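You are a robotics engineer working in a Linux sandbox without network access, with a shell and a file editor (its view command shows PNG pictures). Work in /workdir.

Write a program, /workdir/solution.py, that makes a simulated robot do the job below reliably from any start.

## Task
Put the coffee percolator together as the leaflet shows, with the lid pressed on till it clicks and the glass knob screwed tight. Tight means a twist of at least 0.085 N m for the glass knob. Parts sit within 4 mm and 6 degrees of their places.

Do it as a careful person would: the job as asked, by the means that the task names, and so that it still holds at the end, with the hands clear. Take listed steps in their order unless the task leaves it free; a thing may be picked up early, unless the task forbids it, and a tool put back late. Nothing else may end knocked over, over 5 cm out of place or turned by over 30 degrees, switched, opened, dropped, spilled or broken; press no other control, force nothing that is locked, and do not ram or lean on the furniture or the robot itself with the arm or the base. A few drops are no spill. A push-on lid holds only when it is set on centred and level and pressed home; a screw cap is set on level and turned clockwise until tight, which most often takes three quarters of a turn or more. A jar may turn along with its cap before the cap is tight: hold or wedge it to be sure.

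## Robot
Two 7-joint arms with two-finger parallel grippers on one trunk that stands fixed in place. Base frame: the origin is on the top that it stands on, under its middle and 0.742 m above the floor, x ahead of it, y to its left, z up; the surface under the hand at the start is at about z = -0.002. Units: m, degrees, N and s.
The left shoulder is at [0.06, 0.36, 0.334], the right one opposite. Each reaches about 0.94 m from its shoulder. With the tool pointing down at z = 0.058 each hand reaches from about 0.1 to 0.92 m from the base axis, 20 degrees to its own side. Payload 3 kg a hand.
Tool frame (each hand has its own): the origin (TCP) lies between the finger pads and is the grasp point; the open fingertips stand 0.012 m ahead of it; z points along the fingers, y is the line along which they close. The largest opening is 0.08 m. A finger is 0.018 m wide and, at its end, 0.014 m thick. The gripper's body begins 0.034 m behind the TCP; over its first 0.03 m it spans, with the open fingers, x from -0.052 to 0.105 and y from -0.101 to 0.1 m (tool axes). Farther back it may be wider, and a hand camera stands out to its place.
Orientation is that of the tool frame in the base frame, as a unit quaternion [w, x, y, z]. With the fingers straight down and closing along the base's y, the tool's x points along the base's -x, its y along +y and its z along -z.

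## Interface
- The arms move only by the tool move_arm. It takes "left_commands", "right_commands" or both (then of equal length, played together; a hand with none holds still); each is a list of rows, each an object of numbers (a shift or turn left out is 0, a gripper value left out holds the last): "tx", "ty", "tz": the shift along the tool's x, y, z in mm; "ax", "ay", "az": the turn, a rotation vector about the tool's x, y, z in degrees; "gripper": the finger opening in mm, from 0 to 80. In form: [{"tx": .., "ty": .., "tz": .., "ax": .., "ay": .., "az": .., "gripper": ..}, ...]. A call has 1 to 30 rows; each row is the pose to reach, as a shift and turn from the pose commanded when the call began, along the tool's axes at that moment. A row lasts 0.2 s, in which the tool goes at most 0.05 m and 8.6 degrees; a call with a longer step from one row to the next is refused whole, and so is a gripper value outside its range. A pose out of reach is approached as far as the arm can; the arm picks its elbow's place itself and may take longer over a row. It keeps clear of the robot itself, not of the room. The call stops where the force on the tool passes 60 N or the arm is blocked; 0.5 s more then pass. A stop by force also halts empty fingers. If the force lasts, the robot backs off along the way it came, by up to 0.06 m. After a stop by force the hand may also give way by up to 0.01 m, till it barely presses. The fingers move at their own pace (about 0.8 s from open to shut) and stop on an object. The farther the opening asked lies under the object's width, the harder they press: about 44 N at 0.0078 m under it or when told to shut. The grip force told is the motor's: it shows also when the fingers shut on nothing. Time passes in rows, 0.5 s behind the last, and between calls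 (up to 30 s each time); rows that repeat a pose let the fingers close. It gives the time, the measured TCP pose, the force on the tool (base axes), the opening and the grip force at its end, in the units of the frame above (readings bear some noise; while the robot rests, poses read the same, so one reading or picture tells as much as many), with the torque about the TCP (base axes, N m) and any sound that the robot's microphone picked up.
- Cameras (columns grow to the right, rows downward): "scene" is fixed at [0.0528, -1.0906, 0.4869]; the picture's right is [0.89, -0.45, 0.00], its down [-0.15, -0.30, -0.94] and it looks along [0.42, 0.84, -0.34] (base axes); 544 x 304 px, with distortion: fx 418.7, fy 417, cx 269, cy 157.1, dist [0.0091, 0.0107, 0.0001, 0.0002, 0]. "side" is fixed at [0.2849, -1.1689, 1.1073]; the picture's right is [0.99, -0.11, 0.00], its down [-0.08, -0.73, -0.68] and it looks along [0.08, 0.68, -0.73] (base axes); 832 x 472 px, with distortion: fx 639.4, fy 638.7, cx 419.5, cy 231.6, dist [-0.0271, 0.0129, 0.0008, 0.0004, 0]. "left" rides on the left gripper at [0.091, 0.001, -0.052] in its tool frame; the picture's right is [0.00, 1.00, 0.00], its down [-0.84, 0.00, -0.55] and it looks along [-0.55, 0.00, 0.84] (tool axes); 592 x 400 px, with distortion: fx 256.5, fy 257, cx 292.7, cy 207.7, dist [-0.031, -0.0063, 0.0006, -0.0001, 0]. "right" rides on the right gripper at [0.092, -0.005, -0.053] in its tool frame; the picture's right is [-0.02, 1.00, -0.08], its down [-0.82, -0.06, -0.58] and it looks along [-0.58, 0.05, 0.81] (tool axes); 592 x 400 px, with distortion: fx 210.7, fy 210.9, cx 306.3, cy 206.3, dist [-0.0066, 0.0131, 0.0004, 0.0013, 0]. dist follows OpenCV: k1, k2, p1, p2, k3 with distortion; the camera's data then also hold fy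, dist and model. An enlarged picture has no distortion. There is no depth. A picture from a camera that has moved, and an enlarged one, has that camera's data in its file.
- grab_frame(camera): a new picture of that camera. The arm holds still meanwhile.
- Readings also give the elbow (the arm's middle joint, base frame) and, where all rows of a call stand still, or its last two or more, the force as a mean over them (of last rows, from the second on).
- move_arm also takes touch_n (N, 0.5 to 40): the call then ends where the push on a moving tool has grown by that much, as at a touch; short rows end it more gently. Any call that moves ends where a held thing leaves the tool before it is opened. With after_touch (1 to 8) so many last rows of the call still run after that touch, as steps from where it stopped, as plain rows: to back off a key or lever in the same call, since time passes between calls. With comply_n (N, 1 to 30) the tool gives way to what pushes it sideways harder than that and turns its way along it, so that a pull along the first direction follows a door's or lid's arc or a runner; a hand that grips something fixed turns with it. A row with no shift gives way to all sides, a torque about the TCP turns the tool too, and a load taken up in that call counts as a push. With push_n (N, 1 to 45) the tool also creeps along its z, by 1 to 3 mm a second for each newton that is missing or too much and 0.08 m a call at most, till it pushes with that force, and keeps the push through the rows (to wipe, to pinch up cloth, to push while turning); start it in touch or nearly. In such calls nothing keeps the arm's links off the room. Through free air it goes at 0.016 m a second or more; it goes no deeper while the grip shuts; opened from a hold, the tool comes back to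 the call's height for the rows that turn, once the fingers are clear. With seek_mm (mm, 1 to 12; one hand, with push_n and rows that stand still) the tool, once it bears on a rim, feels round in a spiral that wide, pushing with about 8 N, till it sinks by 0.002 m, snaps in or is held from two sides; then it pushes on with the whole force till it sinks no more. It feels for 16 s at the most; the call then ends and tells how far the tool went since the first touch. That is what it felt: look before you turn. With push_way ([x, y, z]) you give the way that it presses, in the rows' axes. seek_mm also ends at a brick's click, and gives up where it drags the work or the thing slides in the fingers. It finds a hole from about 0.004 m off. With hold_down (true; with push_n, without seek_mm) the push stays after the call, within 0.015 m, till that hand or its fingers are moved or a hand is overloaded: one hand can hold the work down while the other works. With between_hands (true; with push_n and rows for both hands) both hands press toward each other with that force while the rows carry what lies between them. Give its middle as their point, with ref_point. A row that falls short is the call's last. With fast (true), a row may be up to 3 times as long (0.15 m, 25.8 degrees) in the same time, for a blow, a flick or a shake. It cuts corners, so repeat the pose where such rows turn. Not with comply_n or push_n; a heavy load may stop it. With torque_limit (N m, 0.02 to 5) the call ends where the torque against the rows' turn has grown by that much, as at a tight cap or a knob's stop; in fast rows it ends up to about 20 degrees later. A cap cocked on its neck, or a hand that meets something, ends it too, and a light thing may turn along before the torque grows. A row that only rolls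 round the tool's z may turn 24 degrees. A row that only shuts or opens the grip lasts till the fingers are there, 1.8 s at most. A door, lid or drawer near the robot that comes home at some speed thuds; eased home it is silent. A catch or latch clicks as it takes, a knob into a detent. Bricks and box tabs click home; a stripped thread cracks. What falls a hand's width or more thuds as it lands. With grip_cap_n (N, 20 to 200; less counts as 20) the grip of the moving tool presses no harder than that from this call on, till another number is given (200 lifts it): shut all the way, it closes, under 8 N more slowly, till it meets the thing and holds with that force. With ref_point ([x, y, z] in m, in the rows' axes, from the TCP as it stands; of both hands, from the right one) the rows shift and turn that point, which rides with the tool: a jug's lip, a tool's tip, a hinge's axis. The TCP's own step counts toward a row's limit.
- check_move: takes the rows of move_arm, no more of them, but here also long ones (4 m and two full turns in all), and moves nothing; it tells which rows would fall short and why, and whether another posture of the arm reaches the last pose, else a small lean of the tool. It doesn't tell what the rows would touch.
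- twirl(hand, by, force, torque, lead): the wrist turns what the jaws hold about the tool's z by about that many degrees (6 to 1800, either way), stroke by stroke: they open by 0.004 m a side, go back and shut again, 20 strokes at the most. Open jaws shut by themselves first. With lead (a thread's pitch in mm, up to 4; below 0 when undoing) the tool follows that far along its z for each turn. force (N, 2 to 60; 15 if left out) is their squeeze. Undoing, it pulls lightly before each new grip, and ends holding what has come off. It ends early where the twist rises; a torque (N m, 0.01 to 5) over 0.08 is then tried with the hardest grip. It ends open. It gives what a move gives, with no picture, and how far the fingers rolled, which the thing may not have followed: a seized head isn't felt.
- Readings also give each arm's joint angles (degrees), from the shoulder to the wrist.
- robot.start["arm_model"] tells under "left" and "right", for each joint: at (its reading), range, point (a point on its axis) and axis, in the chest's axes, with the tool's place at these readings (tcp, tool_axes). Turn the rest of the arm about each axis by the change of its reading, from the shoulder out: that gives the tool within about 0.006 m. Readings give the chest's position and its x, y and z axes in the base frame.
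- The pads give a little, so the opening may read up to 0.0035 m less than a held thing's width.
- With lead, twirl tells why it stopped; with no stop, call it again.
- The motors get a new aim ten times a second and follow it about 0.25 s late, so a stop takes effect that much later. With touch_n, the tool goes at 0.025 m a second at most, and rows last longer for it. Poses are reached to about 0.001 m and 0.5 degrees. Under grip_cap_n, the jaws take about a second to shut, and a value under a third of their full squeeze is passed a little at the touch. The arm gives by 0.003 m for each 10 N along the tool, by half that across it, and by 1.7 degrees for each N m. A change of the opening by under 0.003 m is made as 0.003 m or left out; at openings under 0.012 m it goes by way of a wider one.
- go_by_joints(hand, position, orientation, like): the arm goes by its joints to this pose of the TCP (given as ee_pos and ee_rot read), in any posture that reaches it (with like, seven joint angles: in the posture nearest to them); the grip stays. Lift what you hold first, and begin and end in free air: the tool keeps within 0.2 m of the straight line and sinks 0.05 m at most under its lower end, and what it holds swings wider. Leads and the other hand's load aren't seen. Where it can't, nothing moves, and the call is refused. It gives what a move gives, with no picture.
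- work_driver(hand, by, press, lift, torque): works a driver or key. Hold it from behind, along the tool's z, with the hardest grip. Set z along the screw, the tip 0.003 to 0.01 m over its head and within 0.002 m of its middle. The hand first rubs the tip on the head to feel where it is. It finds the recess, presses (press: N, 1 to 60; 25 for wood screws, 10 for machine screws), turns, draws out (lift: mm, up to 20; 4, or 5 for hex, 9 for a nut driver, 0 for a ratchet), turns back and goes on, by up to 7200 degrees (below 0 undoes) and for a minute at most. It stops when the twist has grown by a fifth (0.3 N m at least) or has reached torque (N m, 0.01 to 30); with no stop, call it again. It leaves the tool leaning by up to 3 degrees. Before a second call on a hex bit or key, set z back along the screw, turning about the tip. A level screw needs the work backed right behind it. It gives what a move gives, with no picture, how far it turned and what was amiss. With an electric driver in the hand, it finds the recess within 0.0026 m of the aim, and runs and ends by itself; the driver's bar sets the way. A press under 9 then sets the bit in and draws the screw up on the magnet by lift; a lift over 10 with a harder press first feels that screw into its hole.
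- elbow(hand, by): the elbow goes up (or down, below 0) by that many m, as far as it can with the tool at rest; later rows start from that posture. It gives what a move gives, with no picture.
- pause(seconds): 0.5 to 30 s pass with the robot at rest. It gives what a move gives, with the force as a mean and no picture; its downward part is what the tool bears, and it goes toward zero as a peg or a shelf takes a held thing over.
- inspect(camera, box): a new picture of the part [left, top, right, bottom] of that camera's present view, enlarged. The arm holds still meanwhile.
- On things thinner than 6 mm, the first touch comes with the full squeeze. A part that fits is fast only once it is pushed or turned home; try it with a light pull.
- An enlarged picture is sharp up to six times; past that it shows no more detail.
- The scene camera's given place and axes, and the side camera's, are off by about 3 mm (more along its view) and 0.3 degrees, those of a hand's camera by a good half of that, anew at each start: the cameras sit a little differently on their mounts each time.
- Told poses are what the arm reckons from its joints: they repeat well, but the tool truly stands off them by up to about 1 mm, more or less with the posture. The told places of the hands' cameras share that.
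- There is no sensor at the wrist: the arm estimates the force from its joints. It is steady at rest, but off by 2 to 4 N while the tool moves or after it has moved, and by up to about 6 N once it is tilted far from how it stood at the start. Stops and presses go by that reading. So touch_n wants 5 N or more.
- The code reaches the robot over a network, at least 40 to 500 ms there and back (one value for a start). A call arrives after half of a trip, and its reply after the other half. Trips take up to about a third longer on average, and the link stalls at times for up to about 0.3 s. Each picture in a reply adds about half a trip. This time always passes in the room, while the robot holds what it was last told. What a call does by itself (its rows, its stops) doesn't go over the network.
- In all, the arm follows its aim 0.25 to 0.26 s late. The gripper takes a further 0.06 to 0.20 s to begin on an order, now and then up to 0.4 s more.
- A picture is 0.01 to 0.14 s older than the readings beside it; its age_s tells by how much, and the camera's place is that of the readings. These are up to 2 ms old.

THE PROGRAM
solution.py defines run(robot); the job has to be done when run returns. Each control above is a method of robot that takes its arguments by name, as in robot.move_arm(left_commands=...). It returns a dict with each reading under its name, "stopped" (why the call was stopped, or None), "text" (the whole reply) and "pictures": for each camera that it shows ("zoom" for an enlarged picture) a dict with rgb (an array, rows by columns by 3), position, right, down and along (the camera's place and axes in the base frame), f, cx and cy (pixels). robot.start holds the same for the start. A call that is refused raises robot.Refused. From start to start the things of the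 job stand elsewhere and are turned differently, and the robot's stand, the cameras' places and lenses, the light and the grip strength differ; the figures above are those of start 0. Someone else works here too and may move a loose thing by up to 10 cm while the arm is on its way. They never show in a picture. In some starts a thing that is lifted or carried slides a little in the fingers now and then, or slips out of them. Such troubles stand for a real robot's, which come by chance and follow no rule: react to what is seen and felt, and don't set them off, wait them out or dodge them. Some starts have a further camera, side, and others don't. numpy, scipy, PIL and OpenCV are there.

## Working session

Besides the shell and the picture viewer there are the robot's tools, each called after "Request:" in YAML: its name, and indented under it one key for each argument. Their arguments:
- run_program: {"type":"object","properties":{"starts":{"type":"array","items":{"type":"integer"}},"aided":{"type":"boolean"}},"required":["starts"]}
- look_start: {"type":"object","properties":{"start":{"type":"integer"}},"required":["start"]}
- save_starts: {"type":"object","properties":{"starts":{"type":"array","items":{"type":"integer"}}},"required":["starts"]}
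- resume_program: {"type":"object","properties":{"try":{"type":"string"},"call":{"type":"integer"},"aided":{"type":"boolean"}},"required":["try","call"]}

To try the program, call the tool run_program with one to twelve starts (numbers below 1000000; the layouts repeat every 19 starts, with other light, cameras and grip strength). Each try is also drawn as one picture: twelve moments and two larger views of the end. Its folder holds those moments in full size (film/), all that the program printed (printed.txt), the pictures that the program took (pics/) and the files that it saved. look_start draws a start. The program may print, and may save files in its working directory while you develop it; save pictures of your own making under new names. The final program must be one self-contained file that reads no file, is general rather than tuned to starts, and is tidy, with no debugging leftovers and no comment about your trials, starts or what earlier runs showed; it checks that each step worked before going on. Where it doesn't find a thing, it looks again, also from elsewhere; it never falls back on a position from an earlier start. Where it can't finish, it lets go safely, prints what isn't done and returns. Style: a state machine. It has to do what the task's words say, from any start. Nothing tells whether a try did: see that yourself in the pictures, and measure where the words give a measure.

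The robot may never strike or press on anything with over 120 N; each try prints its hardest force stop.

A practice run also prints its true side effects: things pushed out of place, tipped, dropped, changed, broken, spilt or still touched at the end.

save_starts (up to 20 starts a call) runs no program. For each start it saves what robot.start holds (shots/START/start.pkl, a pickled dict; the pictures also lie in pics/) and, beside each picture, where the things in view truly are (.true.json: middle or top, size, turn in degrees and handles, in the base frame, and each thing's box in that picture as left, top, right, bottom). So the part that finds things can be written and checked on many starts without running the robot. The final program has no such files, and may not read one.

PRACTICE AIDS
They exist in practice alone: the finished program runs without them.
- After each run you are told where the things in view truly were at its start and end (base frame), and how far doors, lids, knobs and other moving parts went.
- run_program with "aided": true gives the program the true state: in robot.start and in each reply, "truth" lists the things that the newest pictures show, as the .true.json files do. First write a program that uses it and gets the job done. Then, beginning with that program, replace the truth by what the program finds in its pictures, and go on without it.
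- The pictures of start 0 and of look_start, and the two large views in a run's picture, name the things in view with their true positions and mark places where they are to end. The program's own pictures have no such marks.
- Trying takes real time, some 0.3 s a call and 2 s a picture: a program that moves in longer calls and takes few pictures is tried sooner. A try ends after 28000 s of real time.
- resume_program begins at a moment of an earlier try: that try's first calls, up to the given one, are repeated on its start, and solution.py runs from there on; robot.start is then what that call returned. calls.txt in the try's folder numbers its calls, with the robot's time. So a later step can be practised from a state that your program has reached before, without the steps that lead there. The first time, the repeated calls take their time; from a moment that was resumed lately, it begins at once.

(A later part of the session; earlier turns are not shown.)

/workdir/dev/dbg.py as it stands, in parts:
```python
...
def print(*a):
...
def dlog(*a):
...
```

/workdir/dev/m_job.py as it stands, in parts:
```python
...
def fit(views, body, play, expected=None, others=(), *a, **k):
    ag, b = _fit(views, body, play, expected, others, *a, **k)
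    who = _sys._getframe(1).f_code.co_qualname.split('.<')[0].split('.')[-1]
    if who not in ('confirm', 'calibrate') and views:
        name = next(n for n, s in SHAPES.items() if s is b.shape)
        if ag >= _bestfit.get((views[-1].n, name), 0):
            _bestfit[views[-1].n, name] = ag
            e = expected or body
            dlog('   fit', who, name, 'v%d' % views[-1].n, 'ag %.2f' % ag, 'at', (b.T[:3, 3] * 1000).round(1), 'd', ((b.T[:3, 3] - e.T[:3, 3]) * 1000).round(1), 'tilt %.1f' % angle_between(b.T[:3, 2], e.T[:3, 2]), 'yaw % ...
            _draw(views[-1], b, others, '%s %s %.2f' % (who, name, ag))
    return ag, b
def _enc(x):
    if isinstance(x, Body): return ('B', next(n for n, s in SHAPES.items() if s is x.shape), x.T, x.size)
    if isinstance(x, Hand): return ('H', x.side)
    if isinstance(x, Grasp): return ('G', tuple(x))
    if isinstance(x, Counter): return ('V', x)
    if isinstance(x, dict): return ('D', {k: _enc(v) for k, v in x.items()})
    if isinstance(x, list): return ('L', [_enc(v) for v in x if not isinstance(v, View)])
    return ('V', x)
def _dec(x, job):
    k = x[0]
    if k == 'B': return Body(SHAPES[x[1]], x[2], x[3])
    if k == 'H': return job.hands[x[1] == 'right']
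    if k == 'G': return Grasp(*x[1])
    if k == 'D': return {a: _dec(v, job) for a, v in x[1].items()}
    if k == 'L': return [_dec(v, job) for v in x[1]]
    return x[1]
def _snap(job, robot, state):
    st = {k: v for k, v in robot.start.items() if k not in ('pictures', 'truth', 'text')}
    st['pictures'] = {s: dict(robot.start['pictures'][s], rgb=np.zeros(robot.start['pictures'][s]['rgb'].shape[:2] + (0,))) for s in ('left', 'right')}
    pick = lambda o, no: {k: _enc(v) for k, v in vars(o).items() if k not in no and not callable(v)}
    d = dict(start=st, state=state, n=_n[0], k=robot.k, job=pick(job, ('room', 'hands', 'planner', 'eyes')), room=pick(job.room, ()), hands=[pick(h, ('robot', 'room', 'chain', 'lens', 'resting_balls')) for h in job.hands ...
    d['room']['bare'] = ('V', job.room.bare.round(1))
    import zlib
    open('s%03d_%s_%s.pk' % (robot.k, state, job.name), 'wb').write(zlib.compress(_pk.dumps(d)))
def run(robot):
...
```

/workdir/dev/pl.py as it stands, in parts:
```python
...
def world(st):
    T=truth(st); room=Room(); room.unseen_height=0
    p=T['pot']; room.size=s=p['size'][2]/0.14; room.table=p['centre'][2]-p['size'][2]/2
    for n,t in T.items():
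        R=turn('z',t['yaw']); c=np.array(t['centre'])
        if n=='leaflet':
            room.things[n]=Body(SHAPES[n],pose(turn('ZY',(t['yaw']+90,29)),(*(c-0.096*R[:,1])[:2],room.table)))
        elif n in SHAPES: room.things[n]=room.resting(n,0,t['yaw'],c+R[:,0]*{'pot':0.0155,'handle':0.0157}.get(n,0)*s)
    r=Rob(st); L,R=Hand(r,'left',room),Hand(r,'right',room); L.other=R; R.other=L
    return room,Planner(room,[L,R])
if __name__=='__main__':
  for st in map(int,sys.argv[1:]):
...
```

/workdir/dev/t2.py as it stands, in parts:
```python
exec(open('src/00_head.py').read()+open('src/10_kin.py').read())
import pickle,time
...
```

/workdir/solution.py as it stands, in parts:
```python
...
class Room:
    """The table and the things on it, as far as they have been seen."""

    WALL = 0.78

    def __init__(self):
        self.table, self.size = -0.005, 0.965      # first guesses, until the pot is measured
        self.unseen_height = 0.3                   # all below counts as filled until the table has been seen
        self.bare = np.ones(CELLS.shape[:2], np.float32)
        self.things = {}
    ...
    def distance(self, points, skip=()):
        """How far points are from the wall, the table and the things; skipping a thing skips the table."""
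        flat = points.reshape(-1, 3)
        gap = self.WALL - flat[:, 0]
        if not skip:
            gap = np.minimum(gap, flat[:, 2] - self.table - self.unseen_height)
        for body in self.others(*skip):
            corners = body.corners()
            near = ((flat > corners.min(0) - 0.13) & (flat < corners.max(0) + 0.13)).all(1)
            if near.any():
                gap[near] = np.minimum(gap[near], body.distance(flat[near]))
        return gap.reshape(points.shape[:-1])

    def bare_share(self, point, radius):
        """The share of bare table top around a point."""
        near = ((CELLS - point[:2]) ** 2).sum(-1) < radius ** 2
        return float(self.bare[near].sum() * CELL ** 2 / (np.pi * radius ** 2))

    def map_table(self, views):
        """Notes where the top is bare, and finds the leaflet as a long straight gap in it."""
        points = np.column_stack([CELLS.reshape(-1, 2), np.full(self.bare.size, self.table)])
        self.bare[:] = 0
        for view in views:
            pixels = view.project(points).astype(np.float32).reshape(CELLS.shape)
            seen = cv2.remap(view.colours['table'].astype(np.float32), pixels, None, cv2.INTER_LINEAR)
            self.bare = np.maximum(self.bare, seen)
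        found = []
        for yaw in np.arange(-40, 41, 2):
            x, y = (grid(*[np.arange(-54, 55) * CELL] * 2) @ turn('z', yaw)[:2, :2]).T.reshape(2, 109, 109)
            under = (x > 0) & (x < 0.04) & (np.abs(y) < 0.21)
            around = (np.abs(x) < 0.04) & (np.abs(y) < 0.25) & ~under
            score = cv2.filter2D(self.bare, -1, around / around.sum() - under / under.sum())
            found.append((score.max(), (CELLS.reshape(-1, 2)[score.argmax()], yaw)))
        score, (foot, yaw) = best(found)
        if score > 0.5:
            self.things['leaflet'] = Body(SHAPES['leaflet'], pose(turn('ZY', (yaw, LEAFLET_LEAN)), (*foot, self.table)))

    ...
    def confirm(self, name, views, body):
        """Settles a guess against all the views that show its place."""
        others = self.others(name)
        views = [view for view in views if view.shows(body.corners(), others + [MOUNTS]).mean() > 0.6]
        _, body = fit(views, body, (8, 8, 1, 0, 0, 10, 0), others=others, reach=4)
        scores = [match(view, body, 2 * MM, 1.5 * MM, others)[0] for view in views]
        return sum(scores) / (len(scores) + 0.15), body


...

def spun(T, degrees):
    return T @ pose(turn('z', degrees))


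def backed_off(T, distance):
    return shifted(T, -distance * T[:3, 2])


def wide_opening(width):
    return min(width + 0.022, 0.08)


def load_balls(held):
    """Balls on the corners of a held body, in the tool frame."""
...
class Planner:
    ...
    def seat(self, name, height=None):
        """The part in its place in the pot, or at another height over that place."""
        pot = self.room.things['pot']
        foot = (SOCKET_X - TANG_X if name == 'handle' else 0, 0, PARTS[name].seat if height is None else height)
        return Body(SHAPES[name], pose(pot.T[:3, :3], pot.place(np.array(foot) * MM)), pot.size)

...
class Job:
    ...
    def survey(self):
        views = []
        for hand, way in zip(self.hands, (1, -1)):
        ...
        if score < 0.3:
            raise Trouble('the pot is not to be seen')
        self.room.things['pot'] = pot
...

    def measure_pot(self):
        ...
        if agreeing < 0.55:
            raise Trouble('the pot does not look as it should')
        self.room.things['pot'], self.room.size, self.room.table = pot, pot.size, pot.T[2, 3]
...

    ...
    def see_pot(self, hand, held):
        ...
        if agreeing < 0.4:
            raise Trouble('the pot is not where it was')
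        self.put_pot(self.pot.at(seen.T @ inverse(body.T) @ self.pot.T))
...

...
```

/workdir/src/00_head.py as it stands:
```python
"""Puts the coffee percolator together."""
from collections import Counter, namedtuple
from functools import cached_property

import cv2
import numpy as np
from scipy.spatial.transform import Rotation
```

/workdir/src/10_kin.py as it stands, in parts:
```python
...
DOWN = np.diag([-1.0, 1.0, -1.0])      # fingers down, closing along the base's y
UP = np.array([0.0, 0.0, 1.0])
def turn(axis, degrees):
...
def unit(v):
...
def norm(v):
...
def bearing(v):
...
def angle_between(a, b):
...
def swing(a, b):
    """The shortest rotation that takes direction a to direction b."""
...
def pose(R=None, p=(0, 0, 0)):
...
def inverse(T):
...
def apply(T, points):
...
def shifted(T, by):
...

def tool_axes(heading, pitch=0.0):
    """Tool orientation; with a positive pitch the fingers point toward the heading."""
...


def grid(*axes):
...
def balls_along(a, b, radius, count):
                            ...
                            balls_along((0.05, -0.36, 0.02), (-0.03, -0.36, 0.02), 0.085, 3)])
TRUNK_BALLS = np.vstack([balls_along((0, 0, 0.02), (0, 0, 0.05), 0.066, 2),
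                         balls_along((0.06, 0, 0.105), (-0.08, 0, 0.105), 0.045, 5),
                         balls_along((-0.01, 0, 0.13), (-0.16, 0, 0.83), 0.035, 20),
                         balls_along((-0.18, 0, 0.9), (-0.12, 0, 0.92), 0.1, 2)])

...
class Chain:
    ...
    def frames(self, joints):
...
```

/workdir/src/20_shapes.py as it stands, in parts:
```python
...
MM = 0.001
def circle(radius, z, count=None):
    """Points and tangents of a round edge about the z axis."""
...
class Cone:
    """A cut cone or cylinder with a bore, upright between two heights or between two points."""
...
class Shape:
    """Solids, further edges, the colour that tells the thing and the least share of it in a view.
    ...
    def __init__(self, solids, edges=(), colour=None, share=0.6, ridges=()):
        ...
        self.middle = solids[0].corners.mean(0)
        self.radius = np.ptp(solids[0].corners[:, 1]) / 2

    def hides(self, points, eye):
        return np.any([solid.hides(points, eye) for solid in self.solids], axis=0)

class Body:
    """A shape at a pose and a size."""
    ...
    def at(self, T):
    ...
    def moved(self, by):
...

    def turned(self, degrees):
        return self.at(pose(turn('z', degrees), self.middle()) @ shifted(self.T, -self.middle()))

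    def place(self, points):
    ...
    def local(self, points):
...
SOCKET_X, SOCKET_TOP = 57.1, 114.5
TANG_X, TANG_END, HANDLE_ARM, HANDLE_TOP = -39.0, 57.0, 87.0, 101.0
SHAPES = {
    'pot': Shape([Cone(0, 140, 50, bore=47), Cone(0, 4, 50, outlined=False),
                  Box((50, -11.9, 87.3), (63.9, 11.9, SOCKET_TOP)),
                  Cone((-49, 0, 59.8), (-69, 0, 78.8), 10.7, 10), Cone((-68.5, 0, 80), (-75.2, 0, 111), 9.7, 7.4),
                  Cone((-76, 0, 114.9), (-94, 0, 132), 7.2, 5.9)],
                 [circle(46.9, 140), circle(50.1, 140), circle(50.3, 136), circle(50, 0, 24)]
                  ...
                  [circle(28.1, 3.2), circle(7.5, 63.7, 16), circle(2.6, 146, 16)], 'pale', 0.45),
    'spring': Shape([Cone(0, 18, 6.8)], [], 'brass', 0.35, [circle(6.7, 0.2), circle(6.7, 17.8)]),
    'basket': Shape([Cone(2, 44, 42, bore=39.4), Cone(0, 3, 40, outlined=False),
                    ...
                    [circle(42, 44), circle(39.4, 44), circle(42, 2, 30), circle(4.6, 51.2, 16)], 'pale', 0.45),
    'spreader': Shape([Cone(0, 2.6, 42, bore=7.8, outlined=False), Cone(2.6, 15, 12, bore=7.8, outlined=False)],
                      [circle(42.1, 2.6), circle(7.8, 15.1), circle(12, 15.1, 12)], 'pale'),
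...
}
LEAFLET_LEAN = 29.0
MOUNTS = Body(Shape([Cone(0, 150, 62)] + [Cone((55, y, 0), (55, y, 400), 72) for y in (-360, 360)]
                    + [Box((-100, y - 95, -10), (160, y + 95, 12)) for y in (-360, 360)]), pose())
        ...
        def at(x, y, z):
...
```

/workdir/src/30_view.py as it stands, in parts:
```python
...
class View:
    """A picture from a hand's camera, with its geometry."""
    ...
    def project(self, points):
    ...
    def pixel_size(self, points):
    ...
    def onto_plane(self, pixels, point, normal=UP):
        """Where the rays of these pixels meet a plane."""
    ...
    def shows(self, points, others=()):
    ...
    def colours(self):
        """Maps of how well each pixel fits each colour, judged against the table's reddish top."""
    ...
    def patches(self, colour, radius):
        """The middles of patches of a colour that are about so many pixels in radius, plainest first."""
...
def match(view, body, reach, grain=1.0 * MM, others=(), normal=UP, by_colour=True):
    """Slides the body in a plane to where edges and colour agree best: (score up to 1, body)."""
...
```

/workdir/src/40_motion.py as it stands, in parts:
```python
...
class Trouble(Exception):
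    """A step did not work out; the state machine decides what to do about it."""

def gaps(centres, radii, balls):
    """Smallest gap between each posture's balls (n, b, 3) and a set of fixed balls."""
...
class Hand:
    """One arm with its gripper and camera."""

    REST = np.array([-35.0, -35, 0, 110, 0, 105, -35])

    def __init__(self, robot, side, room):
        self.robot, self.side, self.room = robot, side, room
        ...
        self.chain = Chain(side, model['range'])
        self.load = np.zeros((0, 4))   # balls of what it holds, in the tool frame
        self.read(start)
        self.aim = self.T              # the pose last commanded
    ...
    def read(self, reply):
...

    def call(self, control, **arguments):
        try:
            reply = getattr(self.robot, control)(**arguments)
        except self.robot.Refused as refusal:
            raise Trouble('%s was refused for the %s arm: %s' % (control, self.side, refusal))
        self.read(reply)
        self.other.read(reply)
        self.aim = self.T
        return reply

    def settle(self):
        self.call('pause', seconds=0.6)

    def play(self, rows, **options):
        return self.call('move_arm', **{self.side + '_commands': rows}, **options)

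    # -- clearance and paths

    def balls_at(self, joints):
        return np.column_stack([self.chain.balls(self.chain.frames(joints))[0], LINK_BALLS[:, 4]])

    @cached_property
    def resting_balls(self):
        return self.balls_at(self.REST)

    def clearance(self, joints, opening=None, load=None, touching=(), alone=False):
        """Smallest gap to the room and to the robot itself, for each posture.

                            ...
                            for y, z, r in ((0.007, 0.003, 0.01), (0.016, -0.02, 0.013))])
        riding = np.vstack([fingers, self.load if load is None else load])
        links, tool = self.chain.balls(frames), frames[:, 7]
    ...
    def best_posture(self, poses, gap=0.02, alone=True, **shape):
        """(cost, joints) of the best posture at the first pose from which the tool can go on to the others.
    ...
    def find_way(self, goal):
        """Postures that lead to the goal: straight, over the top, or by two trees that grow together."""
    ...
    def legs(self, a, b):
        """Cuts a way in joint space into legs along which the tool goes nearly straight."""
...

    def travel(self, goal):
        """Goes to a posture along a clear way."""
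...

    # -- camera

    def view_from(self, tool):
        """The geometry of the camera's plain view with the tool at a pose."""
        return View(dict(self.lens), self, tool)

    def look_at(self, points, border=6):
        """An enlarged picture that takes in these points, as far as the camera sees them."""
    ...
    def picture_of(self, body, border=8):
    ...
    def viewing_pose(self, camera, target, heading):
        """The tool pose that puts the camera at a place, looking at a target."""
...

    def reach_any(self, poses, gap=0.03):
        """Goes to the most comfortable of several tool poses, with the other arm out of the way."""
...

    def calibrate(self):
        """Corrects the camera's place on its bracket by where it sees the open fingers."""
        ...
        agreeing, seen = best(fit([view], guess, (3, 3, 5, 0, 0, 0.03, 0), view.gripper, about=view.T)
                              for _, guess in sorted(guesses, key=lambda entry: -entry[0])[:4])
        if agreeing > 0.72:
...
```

```bash
cd /workdir && cp -r src /tmp/src_v1 && python3 - <<'E'
import re
def sub(f,a,b,n=1):
    s=open(f).read(); assert a in s,(f,a); open(f,'w').write(s.replace(a,b,n))
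# kinematics
sub('src/10_kin.py','''TRUNK_BALLS = np.vstack([balls_along((0, 0, 0.02), (0, 0, 0.05), 0.066, 2),
                         balls_along((0.06, 0, 0.105), (-0.08, 0, 0.105), 0.045, 5),
                         balls_along((-0.01, 0, 0.13), (-0.16, 0, 0.83), 0.035, 20),
                         balls_along((-0.18, 0, 0.9), (-0.12, 0, 0.92), 0.1, 2)])''',
'''TRUNK_BALLS = np.vstack([balls_along((0, 0, 0.015), (0, 0, 0.035), 0.06, 2),
                         balls_along((-0.01, 0, 0.12), (-0.16, 0, 0.83), 0.03, 20),
                         balls_along((-0.18, 0, 0.9), (-0.12, 0, 0.92), 0.1, 2)]
                        + [balls_along((0.056, y, 0.095), (-0.085, y, 0.095), 0.021, 6) for y in (-0.015, 0.015)])''')
sub('src/10_kin.py','''def tool_axes(''','''def spun(T, degrees):
    return T @ pose(turn('z', degrees))


def backed_off(T, distance):
    return shifted(T, -distance * T[:3, 2])


def level(v):
    return np.asarray(v) * (1, 1, 0)


def tool_axes(''')
# shapes
sub('src/20_shapes.py','''        self.radius = np.ptp(solids[0].corners[:, 1]) / 2
''','''        self.radius = np.ptp(solids[0].corners[:, 1]) / 2
        self.length = np.ptp(self.corners, axis=0).max()
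        self.slack = 100 * 0.5 * MM / self.length      # how far its size may seem off in a picture, in percent
''')
sub('src/20_shapes.py',"[circle(6.7, 0.2), circle(6.7, 17.8)]","[circle(6.7, 0.7), circle(6.7, 17.3)]")
sub('src/20_shapes.py',"Shape([Cone(0, 18, 6.8)]","Shape([Cone(0.5, 17.5, 6.8), Cone(0, 18, 4, outlined=False)]")
sub('src/20_shapes.py',"LEAFLET_LEAN = 29.0\n","""CLOSED_POT = Shape(SHAPES['pot'].solids + [Cone(140, 142, 52, outlined=False), Cone(142, 152, 52, 18, outlined=False)],
                   SHAPES['pot'].edges + [circle(52.15, 142, 120)], 'any')
LEAFLET_LEAN = 29.0
""")
sub('src/20_shapes.py','''    def turned(self, degrees):''','''    def carried(self, by):
        return self.at(by @ self.T)

    def turned(self, degrees):''')
E
cat > src/35_room.py <<'E'
# ---------------------------------------------------------------- the room and what is in it

# The parts in the leaflet's order. In mm: the width in the fingers, the least height of the fingertips on the
# part, and the heights of its foot in the pot: when seated, when it meets its guide and when it is clear.
Part = namedtuple('Part', 'width tips seat entry clear guide')
PARTS = {
    'stem': Part(8, 122, 4, 11, 158, 'pot'),
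    'spring': Part(13.4, 2, 67.6, 150, 165, 'stem'),
    'basket': Part(14, 32, 85.6, 150, 165, 'stem'),
    'spreader': Part(24, 4.2, 129.6, 137.6, 165, 'basket'),
    'lid': Part(36, 20.5, 133, 140, 165, 'pot'),
    'knob': Part(35.5, 10, 158, 166, 182, 'lid'),
    'handle': Part(18, 83, SOCKET_TOP - HANDLE_ARM, SOCKET_TOP - TANG_END, 100, 'pot'),
}
ROUND = ('stem', 'spring', 'basket', 'spreader', 'lid', 'knob')
THREAD = 6.0                           # how much higher the knob sits before it is screwed in

# How a part may lie after a fall: its tilt and its spin about its own axis.
FALLEN = {'stem': [(99.7, 0)], 'spring': [(90, 0)], 'knob': [(90, 0)],
          'handle': [(90, 90), (90, -90), (90, 0), (61, 180)]}

CELL = 0.005
CELLS = grid(np.arange(-0.05, 0.75, CELL), np.arange(-0.9, 0.9, CELL)).reshape(160, 360, 2)


def best(scored):
    return max(scored, key=lambda entry: entry[0], default=(0.0, None))


def best_few(scored, count):
    return [body for _, body in sorted(scored, key=lambda entry: -entry[0])[:count]]


class Room:
    """The table and the things on it, as far as they have been seen."""

    WALL = 0.78

    def __init__(self):
        self.table, self.size = -0.005, 0.965      # first guesses, until the pot is measured
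        self.unseen_height = 0.3                   # all below counts as filled until the table has been seen
        self.bare = np.ones(CELLS.shape[:2], np.float32)
        self.things = {}
        self.seated = []

    @property
    def pot(self):
        return self.things['pot']

    def shape(self, name):
        return CLOSED_POT if name == 'pot' and 'lid' in self.seated else SHAPES[name]

    def others(self, *names):
        return [body for name, body in self.things.items() if name not in names]

    def put(self, name, body):
        """Notes where a thing is; the seated parts go with the pot."""
        self.things[name] = Body(self.shape(name), body.T, self.size)
        for part in self.seated:
            self.things[part] = self.seat(part)

    @contextmanager
    def supposing(self, name, body):
        """For a while, a thing is elsewhere or, with no body, gone."""
        known, self.things = self.things, {other: self.things[other] for other in self.things if other != name}
        if body:
            self.put(name, body)
        try:
            yield
        finally:
            self.things = known

    def seat(self, name, height=None):
        """The part in its place in the pot, or at another height over that place."""
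        foot = (SOCKET_X - TANG_X if name == 'handle' else 0, 0, PARTS[name].seat if height is None else height)
        return Body(SHAPES[name], pose(self.pot.T[:3, :3], self.pot.place(np.array(foot) * MM)), self.size)

    def sits(self, name, body, proud=0.0):
        """True if the body is in the part's seat, or up to so many mm over it."""
        x, y, z = self.seat(name).local(body.T[:3, 3]) / MM
        return np.hypot(x, y) < 4 and -4 < z < 3.5 + proud and angle_between(body.T[:3, 2], UP) < 4.5

    def distance(self, points, skip=()):
        """How far points are from the wall, the table and the things; skipping a thing skips the table."""
        flat = points.reshape(-1, 3)
        gap = self.WALL - flat[:, 0]
        if not skip:
            gap = np.minimum(gap, flat[:, 2] - self.table - self.unseen_height)
        for body in self.others(*skip):
            corners = body.corners()
            near = ((flat > corners.min(0) - 0.13) & (flat < corners.max(0) + 0.13)).all(1)
            if near.any():
                gap[near] = np.minimum(gap[near], body.distance(flat[near]))
        return gap.reshape(points.shape[:-1])

    def bare_share(self, point, radius):
        """The share of bare table top around a point."""
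        near = ((CELLS - point[:2]) ** 2).sum(-1) < radius ** 2
        return float(self.bare[near].sum() * CELL ** 2 / (np.pi * radius ** 2))

    def map_table(self, views):
        """Notes where the top is bare, and finds the leaflet as a long straight gap in it."""
        points = np.column_stack([CELLS.reshape(-1, 2), np.full(self.bare.size, self.table)])
        self.bare[:] = 0
        for view in views:
            pixels = view.project(points).astype(np.float32).reshape(CELLS.shape)
            seen = cv2.remap(view.colours['table'].astype(np.float32), pixels, None, cv2.INTER_LINEAR)
            self.bare = np.maximum(self.bare, seen)
        found = []
        for yaw in np.arange(-40, 41, 2):
            x, y = (grid(*[np.arange(-54, 55) * CELL] * 2) @ turn('z', yaw)[:2, :2]).T.reshape(2, 109, 109)
            under = (x > 0) & (x < 0.04) & (np.abs(y) < 0.21)
            around = (np.abs(x) < 0.04) & (np.abs(y) < 0.25) & ~under
            score = cv2.filter2D(self.bare, -1, around / around.sum() - under / under.sum())
            found.append((score.max(), (CELLS.reshape(-1, 2)[score.argmax()], yaw)))
        score, (foot, yaw) = best(found)
        if score > 0.5:
            self.things['leaflet'] = Body(SHAPES['leaflet'], pose(turn('ZY', (yaw, LEAFLET_LEAN)), (*foot, self.table)))

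    def resting(self, name, yaw=0.0, tilt=0.0, spin=0.0):
        """A thing as it rests on the table."""
        body = Body(self.shape(name), pose(turn('ZYZ', (yaw, tilt, spin))), self.size)
        return body.moved(UP * (self.table - body.corners()[:, 2].min()))

    def standing(self, name):
        yaws = [0] if name in ROUND else range(0, 180 if name == 'block' else 360, 45 if name == 'pot' else 15)
        return [self.resting(name, yaw) for yaw in yaws]

    def lying(self, name):
        return [self.resting(name, yaw, *way) for way in FALLEN.get(name, ()) for yaw in range(0, 360, 10)]

    def perched(self, name, heights):
        """Poses of a part that leans on something, with its foot so many mm over the table."""
        leans = [(0, 0)] + [(yaw, tilt) for tilt in (13, 27, 42) for yaw in range(0, 360, 40)]
        return [Body(SHAPES[name], pose(turn('ZYZ', (yaw, tilt, -yaw)) @ self.pot.T[:3, :3],
                                        UP * (self.table + height * MM * self.size)), self.size)
                for height in heights for yaw, tilt in leans]

    def search(self, name, views, stances, loose=False, avoid=()):
        """The place where the views show a thing best, in one of some stances: (score up to 1, body).

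        Loose stances are mere guesses of its height and lean. Places to avoid have been ruled out before.
        """
        shape, covers = self.shape(name), self.others(name, *(('pot', *self.seated) if loose or name == 'pot' else ()))
        reach, grain = min(0.35 * shape.length, 0.04), np.clip(shape.radius / 6, 1 * MM, 2.5 * MM)
        middle = np.mean([body.middle() for body in stances], axis=0)
        guesses = []
        for view in views:
            pixels = view.patches(shape.colour, shape.radius / view.pixel_size(view.onto_plane(view.centre, middle)))
            places = view.onto_plane(pixels, middle)
            pixels = [pixel for pixel, place in list(zip(pixels, places))[:20]
                      if view.shows(place, covers + [MOUNTS])[0] and self.bare_share(place, 0.1) > 0.25]
            for pixel in pixels[:5]:
                starts = [body.moved(view.onto_plane(pixel, body.middle()) - body.middle()) for body in stances]
                rough = best_few((match(view, body, reach, grain) for body in starts), 3 + len(starts) // 30)
                guesses += [match(view, body, reach / 3, grain) for body in rough]
        guesses = [(score, body) for score, body in guesses if all(norm(body.middle() - at) > 0.025 for at in avoid)]
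        return best(self.confirm(name, views, body, loose) for body in best_few(guesses, 8 + len(stances) // 20))

    def confirm(self, name, views, body, loose):
        """Settles a guess against all the views that show its place."""
        others = self.others(name, *(self.seated if name == 'pot' else ()))
        views = [view for view in views if view.shows(body.corners(), [MOUNTS] + others * (not loose)).mean() > 0.6]
        _, body = fit(views, body, (8, 8, 8, 8, 8, 10, 0) if loose else (8, 8, 1, 0, 0, 10, 0), others=others, reach=4)
        scores = [match(view, body, 2 * MM, 1.5 * MM, others)[0] for view in views]
        return sum(scores) / (len(scores) + 0.15), body


E
python3 - <<'E'
def sub(f,a,b,n=1):
    s=open(f).read(); assert a in s,(f,a); open(f,'w').write(s.replace(a,b,n))
def between(f,a,b,new):
    s=open(f).read(); i=s.index(a); j=s.index(b,i); open(f,'w').write(s[:i]+new+s[j:])
sub('/workdir/src/00_head.py','from functools','from contextlib import contextmanager\nfrom functools')
f='/workdir/src/40_motion.py'
sub(f,'''def gaps(''','''class Refusal(Trouble):
    """The robot would not carry out a call."""


def gaps(''')
sub(f,'''    REST = np.array([-35.0, -35, 0, 110, 0, 105, -35])
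''','''    REST = np.array([-35.0, -35, 0, 110, 0, 105, -35])
    GIVE = 0.37 * MM                   # how far the arm and the pads give for each newton of push
''')
sub(f,'''        self.load = np.zeros((0, 4))   # balls of what it holds, in the tool frame
''','''        self.held = None               # the body in the fingers, in the tool frame
        self.grip = 0.0                # the opening at which they took it
        self.shunned = []              # postures that it failed to reach or to move on from
        self.heard = ''
''')
between(f,"    def call(self, control","    # -- clearance and paths",'''    def call(self, control, **arguments):
        try:
            reply = getattr(self.robot, control)(**arguments)
        except self.robot.Refused as refusal:
            raise Refusal('%s was refused for the %s arm: %s' % (control, self.side, refusal))
        self.read(reply)
        self.other.read(reply)
        self.heard += ' '.join(text for text in reply['text'].splitlines() if text.startswith('heard'))
        if self.held and (self.opening < self.grip - 3 * MM or 'left the tool' in (reply['stopped'] or '')):
            self.held, self.aim = None, self.T
            raise Trouble('it slipped out of the fingers')
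        return reply

    def settle(self, seconds=0.6):
        self.call('pause', seconds=seconds)

    def play(self, rows, **options):
        """Plays rows of move_arm; tells why they were stopped, if they were."""
        return self.call('move_arm', **{self.side + '_commands': rows}, **options)['stopped']

    def load(self):
        """Balls on the corners of what it holds, in the tool frame."""
        corners = self.held.corners() if self.held else np.zeros((0, 3))
        corners = corners[::1 + len(corners) // 45]
        return np.column_stack([corners, np.full(len(corners), 0.004)])

''')
sub(f,"opening=None, load=None, touching=()","opening=None, touching=()")
sub(f,"self.load if load is None else load","self.load()")
sub(f,'''        return ((np.maximum(0, 20 - room) / 12) ** 2).sum(1) + stretch ** 2 \\
''','''        failed = sum(4.0 * (np.linalg.norm(joints - bad, axis=1) < 30) for bad in self.shunned)
        return ((np.maximum(0, 20 - room) / 12) ** 2).sum(1) + stretch ** 2 + failed \\
''')
between(f,"    def travel(self, goal):","    # -- camera",'''    def go(self, joints):
        """One leg of a way: by the joints, or else by the tool's poses along it."""
        way = self.chain.frames(np.linspace(self.joints, joints, 2 + int(norm(joints - self.joints) / 40)))[1:, 7]
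        x, y, z, w = Rotation.from_matrix(way[-1, :3, :3]).as_quat().tolist()
        try:
            stopped = self.call('go_by_joints', hand=self.side, position=way[-1, :3, 3].tolist(),
                                orientation=[w, x, y, z], like=joints.tolist())['stopped']
        except Refusal:
            for T in way:
                self.move(T)
            return
        self.aim = self.T if stopped else way[-1]
        if stopped:
            raise Trouble('the %s arm was stopped: %s' % (self.side, stopped))

    def travel(self, goal):
        """Goes to a posture along a clear way."""
        if np.abs(goal - self.joints).max() < 0.3:
            return
        self.shunned.append(goal)
        for via in self.find_way(goal):
            for joints in self.legs(self.joints, via):
                self.go(joints)
        self.shunned.pop()

    def rest(self):
        if np.abs(self.REST - self.joints).max() > 10:
            self.travel(self.REST)

    # -- straight moves

    def follow(self, goal, shares, **options):
        """Goes straight to a pose, with a row at each of some shares of the way; tells why it was stopped."""
        step, way = inverse(self.aim) @ goal, unit(goal[:3, 3] - self.aim[:3, 3])
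        whole = np.r_[step[:3, 3] / MM, Rotation.from_matrix(step[:3, :3]).as_rotvec(degrees=True)]
        stopped = self.play([dict(zip(('tx', 'ty', 'tz', 'ax', 'ay', 'az'), (whole * share).tolist()))
                             for share in shares], **options)
        self.aim = shifted(goal, way * (way @ (self.T - goal)[:3, 3])) if stopped else goal
        if not self.is_at(self.aim, 1.6 * MM) and (stopped or 'touch_n' not in options):
            self.aim = self.T
        return stopped

    def is_at(self, T, within=3 * MM):
        return np.abs(apply(self.T - T, 0.05 * np.eye(3))).max() < within

    def move(self, goal, speed=0.12, **options):
        """A straight move through free air, which has to arrive."""
        for _ in range(2):
            step = inverse(self.aim) @ goal
            rows = max(norm(step[:3, 3]) / (0.2 * speed), np.degrees(Rotation.from_matrix(step[:3, :3]).magnitude()) / 8)
            stopped = self.follow(goal, np.linspace(0, 1, min(int(rows) + 2, 31))[1:], **options)
            if self.is_at(goal):
                return
            if stopped and 'touch_n' not in options:
                break
        self.shunned.append(self.joints)
        raise Trouble('the %s hand did not arrive: %s' % (self.side, stopped or 'out of reach'))

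    def feel_to(self, goal):
        """A slow move that fails at a touch."""
        self.move(goal, 0.025, touch_n=9)

    def lower(self, goal, snags):
        """Goes down to a pose or to a touch, slowly where the tool is at one of some heights."""
        for _ in range(4):
            top, bottom = self.aim[2, 3], goal[2, 3]
            slow = [z + MM * np.arange(-3.0, 5.0, 1.5) for z in snags]
            heights = np.sort(np.r_[np.arange(bottom, top, 0.04), np.ravel(slow)])[::-1]
            heights = heights[(heights >= bottom) & (heights < top - 0.5 * MM)]
            if not len(heights) or not self.follow(goal, (top - heights) / (top - bottom), touch_n=6):
                return
            if top - self.T[2, 3] < 1 * MM:
                return

    def push(self, force, rolls, **options):
        """Presses down for a row at each of some rolls about the tool's z; tells why it was stopped."""
        stopped = self.play([{'az': float(roll)} for roll in rolls], push_n=force,
                            push_way=(-UP @ self.aim[:3, :3]).tolist(), **options)
        sunk = self.T[2, 3] - self.GIVE * force - self.aim[2, 3]
        self.aim = self.T if stopped else shifted(spun(self.aim, rolls[-1]), sunk * UP)
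        return stopped

    def roll_room(self, way):
        """How many degrees the tool can roll about its z over the pot, clockwise (1) or back (-1)."""
        angles = np.arange(0, 151, 5)
        joints = self.joints + np.outer(way * self.chain.flip[1, 1] * angles, np.arange(7) == 6)
        clear = self.clearance(joints, touching=('pot', *PARTS))
        free = (joints[:, 6] > self.chain.low[6] + 12) & (joints[:, 6] < self.chain.high[6] - 12)
        free = (free | (angles < 20) & free[4]) & (clear > min(clear[0], 0.008) - 0.002)
        return int(angles[max(np.cumprod(free).sum() - 1, 0)])

    def set_fingers(self, opening, **options):
        self.play([{'gripper': float(np.clip(opening / MM, 0, 80))}], **options)

    def release(self):
        """Opens the fingers a little, and takes back what is left of a push."""
        self.held = None
        self.set_fingers(self.opening + 0.012)
        if self.T[2, 3] - self.aim[2, 3] > 1.5 * MM:
            self.move(shifted(self.aim, (self.T - self.aim)[2, 3] * UP))

''')
between(f,"    def reach_any(self","    def calibrate(self",'''    def look_from(self, cameras, target, headings=range(-180, 180, 30)):
        """Takes the camera to the most comfortable of some places, with the other arm out of the way."""
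        self.other.rest()
        found = [self.best_posture([self.viewing_pose(camera, target, heading)], 0.03)
                 for camera in cameras for heading in headings]
        found = [(-cost - np.abs(joints - self.joints).max() / 90, joints) for cost, joints in found if cost < np.inf]
        for joints in best_few(found, 4):
            try:
                self.travel(joints)
                return self.settle()
            except Trouble as trouble:
                print(trouble)
        raise Trouble('the %s camera cannot be brought there' % self.side)

''')
sub(f,'''                              for _, guess in sorted(guesses, key=lambda entry: -entry[0])[:4])''','''                              for guess in best_few(guesses, 4))''')
sub(f,"View(dict(self.lens), self, tool)","View(self.lens, self, tool)")
E
cat > src/50_eyes.py <<'E'
# ---------------------------------------------------------------- looking

TABLE_MIDDLE = np.array([0.38, 0.0, 0.0])


class Eyes:
    """Finds and measures things with the hands' cameras."""

    def __init__(self, room, hands):
        self.room, self.hands = room, hands
        self.surveys = 0

    def look_from(self, cameras, target):
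        """Brings a camera to one of some places; gives its hand."""
        near, far = self.hands if target[1] > 0 else self.hands[::-1]
        try:
            near.look_from(cameras, target)
            return near
        except Trouble:
            far.look_from(cameras, target)
            return far

    def survey(self):
        """Pictures of the whole table, from other places each time."""
        dx, dy, _ = min(self.surveys, 1) * 0.06 * turn('z', 140 * self.surveys)[:, 0]
        self.surveys += 1
        views = []
        for hand, way in zip(self.hands, (1, -1)):
            for x, y in ((0.40 + dx, (0.45 + dy) * way), (0.43 + dx, (0.12 + dy) * way)):
                hand.look_from([(x, y, 0.6)], (x, y, 0), [0])
                if not hand.calibrated:
                    hand.calibrate()
                views += [hand.look_at(grid([x0, x0 + 0.39], [y0, y0 + 0.56], [0]), 0)
                          for x0 in (-0.04, 0.30) for y0 in (y - 0.5, y - 0.06)]
        self.room.map_table(views)
        return views

    def gauge(self):
        """Views of the pot from two heights tell the size of the parts and the height of the table."""
        pot, axis = self.room.pot, self.room.pot.T[:3, 3]
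        frame = pot.place(circle(72, 130)[:, :3])
        hand = self.look_from([axis + 0.58 * UP], axis)
        views = [hand.look_at(frame)]
        hand.look_from([axis + 0.36 * UP], axis)
        views.append(hand.look_at(frame))
        _, pot = best(match(views[1], Body(pot.shape, pot.T, size), 0.012) for size in np.arange(0.86, 1.1, 0.01))
        _, pot = best(match(views[1], pot.turned(yaw), 0.002) for yaw in range(0, 360, 3))
        for _ in range(3):
            (_, far), (agreeing, near) = (fit([view], match(view, pot, 0.003, 0.5 * MM)[1], (5, 5, 30, 0, 0, 3, 0))
                                          for view in views)
            rims = [body.place(0.14 * UP) - view.eye for body, view in zip((far, near), views)]
            scale = (views[1].eye[2] - views[0].eye[2]) / (rims[0][2] - rims[1][2])
            origin = views[1].eye + scale * (near.T[:3, 3] - views[1].eye)
            pot = Body(pot.shape, pose(near.T[:3, :3], origin), pot.size * scale)
        if agreeing < 0.55 or abs(pot.T[2, 3]) > 0.03:
            raise Trouble('the pot does not look as it should')
        self.room.size, self.room.table = pot.size, pot.T[2, 3]
        self.room.put('pot', pot)

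    def see_pot(self, hand, yaws=(0,)):
        """Finds the pot anew, near where it was."""
        pot = self.room.pot
        view = hand.look_at(pot.place(circle(72, 135)[:, :3]))
        held = [hand.held.carried(view.tool)] if hand.held else []
        _, pot = match(view, pot, 0.015, 0.6 * MM, held, by_colour=False)
        _, pot = best(match(view, pot.turned(yaw), 1 * MM, 0.6 * MM, held, by_colour=False) for yaw in yaws)
        agreeing, pot = fit([view], pot, (2, 2, 0.4, 0, 0, 2, 0), others=held)
        if agreeing < 0.45:
            raise Trouble('the pot is not where it was')
        self.room.put('pot', pot)

    def revisit_pot(self):
        axis = self.room.pot.T[:3, 3]
        self.see_pot(self.look_from([axis + 0.42 * UP], axis), range(0, 360, 3))

    def see_held(self, hand):
        """Measures how the part sits in the fingers, in which it may have slid."""
        view = hand.picture_of(hand.held.carried(hand.T), 14)
        held = hand.held.carried(view.tool)
        play = (0.5, 0.3, 1, 0.5, 1, 0, held.shape.slack)
        agreeing, seen = fit([view], held, play, about=view.tool)
        if agreeing < 0.75:
            slid = [held.carried(view.tool @ pose(turn('y', tilt), (x * MM, 0, z * MM)) @ inverse(view.tool))
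                    for x, z, tilt in grid((0, -3, 3), np.arange(-4.5, 14, 1.5), range(-12, 13, 3))]
            slid = best_few(((match(view, body, 0.5 * MM, by_colour=False)[0], body) for body in slid), 6)
            agreeing, seen = best([(agreeing + 0.05, seen)] + [fit([view], body, play, about=view.tool) for body in slid])
        if agreeing < 0.5:
            raise Trouble('it does not sit well in the fingers')
        hand.held = seen.carried(inverse(view.tool))

    def see_seat(self, hand, name):
        """The seat of the held part, measured on the thing that guides it there."""
        self.see_pot(hand)
        room, guide = self.room, PARTS[name].guide
        others = room.others(guide) + [hand.held.carried(hand.T)]
        if name == 'handle':
            view = hand.look_at(room.pot.place(room.pot.shape.solids[2].corners), 20)
            _, pot = best(match(view, room.pot.turned(yaw), 0.7 * MM, 0.3 * MM, others, by_colour=False)
                          for yaw in range(-10, 11))
            agreeing, pot = fit([view], pot, (0.5, 0.5, 0.3, 0, 0, 2, 0), others=others, reach=1)
            if agreeing < 0.5:
                raise Trouble('the socket is not where it was')
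            room.put('pot', pot)
        if guide == 'pot':
            return room.seat(name)
        body = room.things[guide]
        top = UP * body.shape.corners[:, 2].max()
        view = hand.look_at(body.corners()[body.shape.corners[:, 2] > top[2] - 0.03])
        _, seen = match(view, body, 3 * MM, 0.25 * MM, others, by_colour=False)
        agreeing, seen = fit([view], seen, (2, 2, 0.3, 0.5, 0.5, 0, 0), body, others, pose(p=body.place(top)))
        return room.seat(name).moved(level(seen.place(top) - body.place(top)) * (agreeing > 0.45))

    def see_seated(self, hand, name):
        """True if the part is seen to sit in its seat."""
        room = self.room
        places = grid([0.1, 0.2], [-0.15, 0.15], [0.33]) if name == 'handle' else circle(60, 400, 4)[:, :3]
        hand.look_from(room.pot.place(places), room.pot.place((0.04 * (name == 'handle'), 0, 0.12)))
        self.see_pot(hand, range(0, 360, 3) if name == 'knob' else (0,))
        seat, others = room.seat(name), room.others(name, *['pot'] * (name == 'lid'))
        view = hand.picture_of(seat)
        _, body = match(view, seat, 3 * MM, 0.4 * MM, others, by_colour=False)
        agreeing, body = fit([view], body, (1, 1, 2, 1, 1, 1, seat.shape.slack), seat, others)
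        return agreeing > 0.55 and room.sits(name, body)

    def from_two_sides(self, spot, height, picture):
        """Two pictures of a spot from above, chosen so that the pot stands in the way of neither."""
        across = np.cross(UP, unit(level(spot - self.room.pot.T[:3, 3]) + (MM, 0, 0)))
        over = level(spot) + height * UP
        return [picture(self.look_from([over + way * across + share * level(TABLE_MIDDLE - spot)
                                        for share in (0, 0.25)], spot)) for way in (-0.08, 0.08)]

    def locate(self, name, spot):
        """The part near a spot, however it stands, lies or leans there, or None."""
        room = self.room
        views = self.from_two_sides(level(spot), 0.48, lambda hand: hand.look_at(level(spot) + circle(180, 30, 16)[:, :3]))
        searches = [(room.standing(name) + room.lying(name), False), (room.perched(name, (5, 20, 40)), True)]
        if norm(level(spot - room.pot.T[:3, 3])) < 0.2:
            searches.insert(1, (room.perched(name, np.arange(PARTS[name].seat, PARTS[name].entry + 20, 14)), True))
        for stances, loose in searches:
            score, body = room.search(name, views, stances, loose)
            if score < 0.25:
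                continue
            close = self.from_two_sides(body.middle(), 0.38, lambda hand: hand.picture_of(body, 16))
            if not loose:
                _, body = best([room.search(name, close, stances), room.confirm(name, close, body, loose)])
            lean = 5 if loose else 0
            agreeing, body = fit(close, body, (3, 3, 3, lean, lean, 5, body.shape.slack), others=room.others(name), reach=3)
            if agreeing > 0.6:
                return body
        return None


E
cat > src/60_plan.py <<'E'
# ---------------------------------------------------------------- grasps and postures

HOVER, LIFT = 0.06, 0.07
PITCHES = (0, -15, 15, -22, 22, -30, 30, -45, 45, -60, 60, -75, 75)

# A grasp is the tool's pose in the thing's frame, with the width between the fingers.
Grasp = namedtuple('Grasp', 'cost T width')
# A pick begins at a posture over the thing, and ends with a shift of it.
Pick = namedtuple('Pick', 'cost name hand joints grasp shift')


def cheapest(plans):
    return min((plan for plan in plans if plan and plan[0] < np.inf), key=lambda plan: plan[0], default=None)


def effort(a, b):
    return norm(a - b) / 100


def wide_opening(width):
    return min(width + 0.022, 0.08)


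class Planner:
    """Chooses the hand, the grasp and the postures for bringing a part to its seat."""

    def __init__(self, room, hands):
        self.room, self.hands = room, hands

    def grasps(self, name):
        """Grasps from above and at a slant; all but the handle's can be spun about the thing's axis."""
        room, size = self.room, self.room.size * MM
        if name == 'pot' and 'lid' in room.seated:
            top = room.seated[-1]
            return [grasp._replace(T=inverse(room.pot.T) @ room.seat(top).T @ grasp.T) for grasp in self.grasps(top)[:1]]
        if name == 'pot':
            return [Grasp(0, pose(DOWN, (0, 48.5 * size, 134 * size + 12 * MM)), 3 * size)]
        part, found = PARTS[name], []
        holds = [(0, 0, 0, 0, part.width)]       # cost, heading, x, further depth, width
        if name == 'handle':
            holds = [hold for heading in (0, 180) for hold in (
                (0, heading, -22, 0, 17.6), (1.5, heading, 0, 4, 19.6), (1.5, heading + 90, -15.7, 12, 52.6))]
        for pitch in PITCHES:
            lean = np.radians(abs(pitch))
            height = part.tips * size + (12 * np.cos(lean) + 8 * np.sin(lean)) * MM
            if room.things[name].T[2, 2] < 0.5:
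                height = (part.tips + 8) * size
            found += [Grasp(cost + abs(pitch) / (8 if name in ROUND else 24),
                            pose(tool_axes(heading, pitch), (x * size, 0, height - depth * size)), width * size)
                      for cost, heading, x, depth, width in holds]
        return sorted(found, key=lambda grasp: grasp.cost)

    def lift(self, name):
        """The shift that takes a part out of the pot, or off the table past whatever overhangs it."""
        body, seat = self.room.things[name], self.room.seat(name, PARTS[name].clear)
        if norm(level(body.T[:3, 3] - seat.T[:3, 3])) < 0.04:
            return max((seat.T - body.T)[2, 3], 0.04) * UP
        away, corners = unit(level(body.middle() - self.room.pot.middle())), body.corners()
        for aside in (0, 0.04, 0.08):
            shift = LIFT * UP + aside * away
            gap = self.room.distance(corners + np.linspace(0 * shift, shift, 12)[:, None], (name,)).min(1)
            if gap.min() > min(gap[0], 5 * MM) - 2 * MM:
                return shift
        return LIFT * UP

    def picks(self, hand, name, grasp, shift):
        """The ways in which a hand can take a thing with a grasp."""
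        body, opening = self.room.things[name], wide_opening(grasp.width)
        tips = grid([-0.008, 0.008], np.array([-1, 1]) * (opening / 2 + 0.014), [0.012])
        for spin in [0] if name == 'handle' else range(0, 360, 15 if body.T[2, 2] > 0.5 else 180):
            T = spun(body.T, spin) @ grasp.T
            rise = max(self.room.table + 1.5 * MM - apply(T, tips)[:, 2].min(), 0)
            if rise > 10 * MM:
                continue
            T = shifted(T, rise * UP)
            cost, joints = hand.best_posture([backed_off(T, HOVER), T, shifted(T, shift)], 0.005, opening=opening,
                                             touching=(name, *(self.room.seated if name == 'pot' else ())))
            if cost < np.inf:
                yield Pick(cost + grasp.cost + 0.3 * effort(hand.joints, joints), name, hand, joints,
                           grasp._replace(T=inverse(body.T) @ T), shift)

    def release_height(self, name, grasp):
        """Where the part is let go. The spring's seat lies deeper than the fingers reach, so it slides down."""
        if name != 'spring':
            return PARTS[name].seat
        return float(np.interp(angle_between(grasp.T[:3, 2], -UP), (0, 45, 60), (114, 136, 141)))

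    def sidesteps(self, hand, name, grasp):
        """Shifts from over the seat, in the tool frame, after which the camera sees the pot past the held part."""
        held = self.room.seat(name, PARTS[name].clear)
        above = held.T @ grasp.T
        target = self.room.pot.place(np.array((SOCKET_X, 0, SOCKET_TOP) if name == 'handle' else (0, 0, 150)) * MM)
        found = []
        for shift in circle(40 if name == 'handle' else 100, 25, 24)[:, :3]:
            view = hand.view_from(shifted(above, shift))
            shown = view.shows(target + circle(15, 0, 8)[:, :3], [held.moved(shift)]).mean()
            found.append((shown - 0.3 * np.abs(view.project(target) / view.centre - 1).max(), shift @ above[:3, :3]))
        return [best(entry for entry in found if way * entry[1][1] > 0)[1] for way in (-1, 1)]

    def placings(self, hand, name, grasp):
        """(cost, posture beside the seat) for each way of putting the part on with a grasp."""
        low, high = (self.room.seat(name, height).T for height in (self.release_height(name, grasp), PARTS[name].clear))
        for step in self.sidesteps(hand, name, grasp):
            for spin in range(0, 360, 20) if name in ROUND else [0]:
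                above, end = spun(high, spin) @ grasp.T, spun(low, spin) @ grasp.T
                beside = above @ pose(p=step)
                cost, joints = hand.best_posture([beside, above, end], 0.002,
                                                 opening=grasp.width + 0.01, touching=('pot', *PARTS))
                if cost < np.inf:
                    below = level(beside[:3, 3]) + grid([0], [0], [0.02, 0.06, 0.1, 0.14])
                    yield cost + 20 * max(0.05 - self.room.distance(below, (name,)).min(), 0), joints

    def free_spots(self, name, near):
        """A few places on the bare table with room around them."""
        spots = grid(np.arange(0.25, 0.56, 0.05), np.arange(-0.4, 0.41, 0.05), [self.room.table + 0.03])
        room = np.minimum(self.room.distance(spots, (name,)), MOUNTS.distance(spots) - 0.05)
        return best_few(((min(gap, 0.12) + 0.05 * self.room.bare_share(spot, 0.06) - 0.1 * norm(spot - near)
                          - 0.1 * norm(spot - TABLE_MIDDLE), level(spot)) for spot, gap in zip(spots, room)), 3)

    def set_downs(self, hand, name, grasp, near):
        """(cost, posture over the place, body there) for each way of standing the part on the table."""
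        for spot in self.free_spots(name, near):
            for yaw in range(0, 360, 30):
                body = self.room.resting(name, yaw).moved(spot)
                end = body.T @ grasp.T
                cost, joints = hand.best_posture([shifted(end, LIFT * UP), end, backed_off(end, HOVER)], 0.006,
                                                 opening=grasp.width + 0.012, touching=(name,))
                if cost < np.inf:
                    yield cost, joints, body

    def set_down(self, hand, name, grasp):
        """The best way of standing the held part on the table so that it can be taken again, or None."""
        ways = self.set_downs(hand, name, grasp, hand.T[:3, 3])
        ways = best_few(((-way[0] - effort(hand.joints, way[1]), way) for way in ways), 12)
        for way in ways:
            with self.room.supposing(name, way[2]):
                if self.direct(name):
                    return way
        return cheapest(ways)

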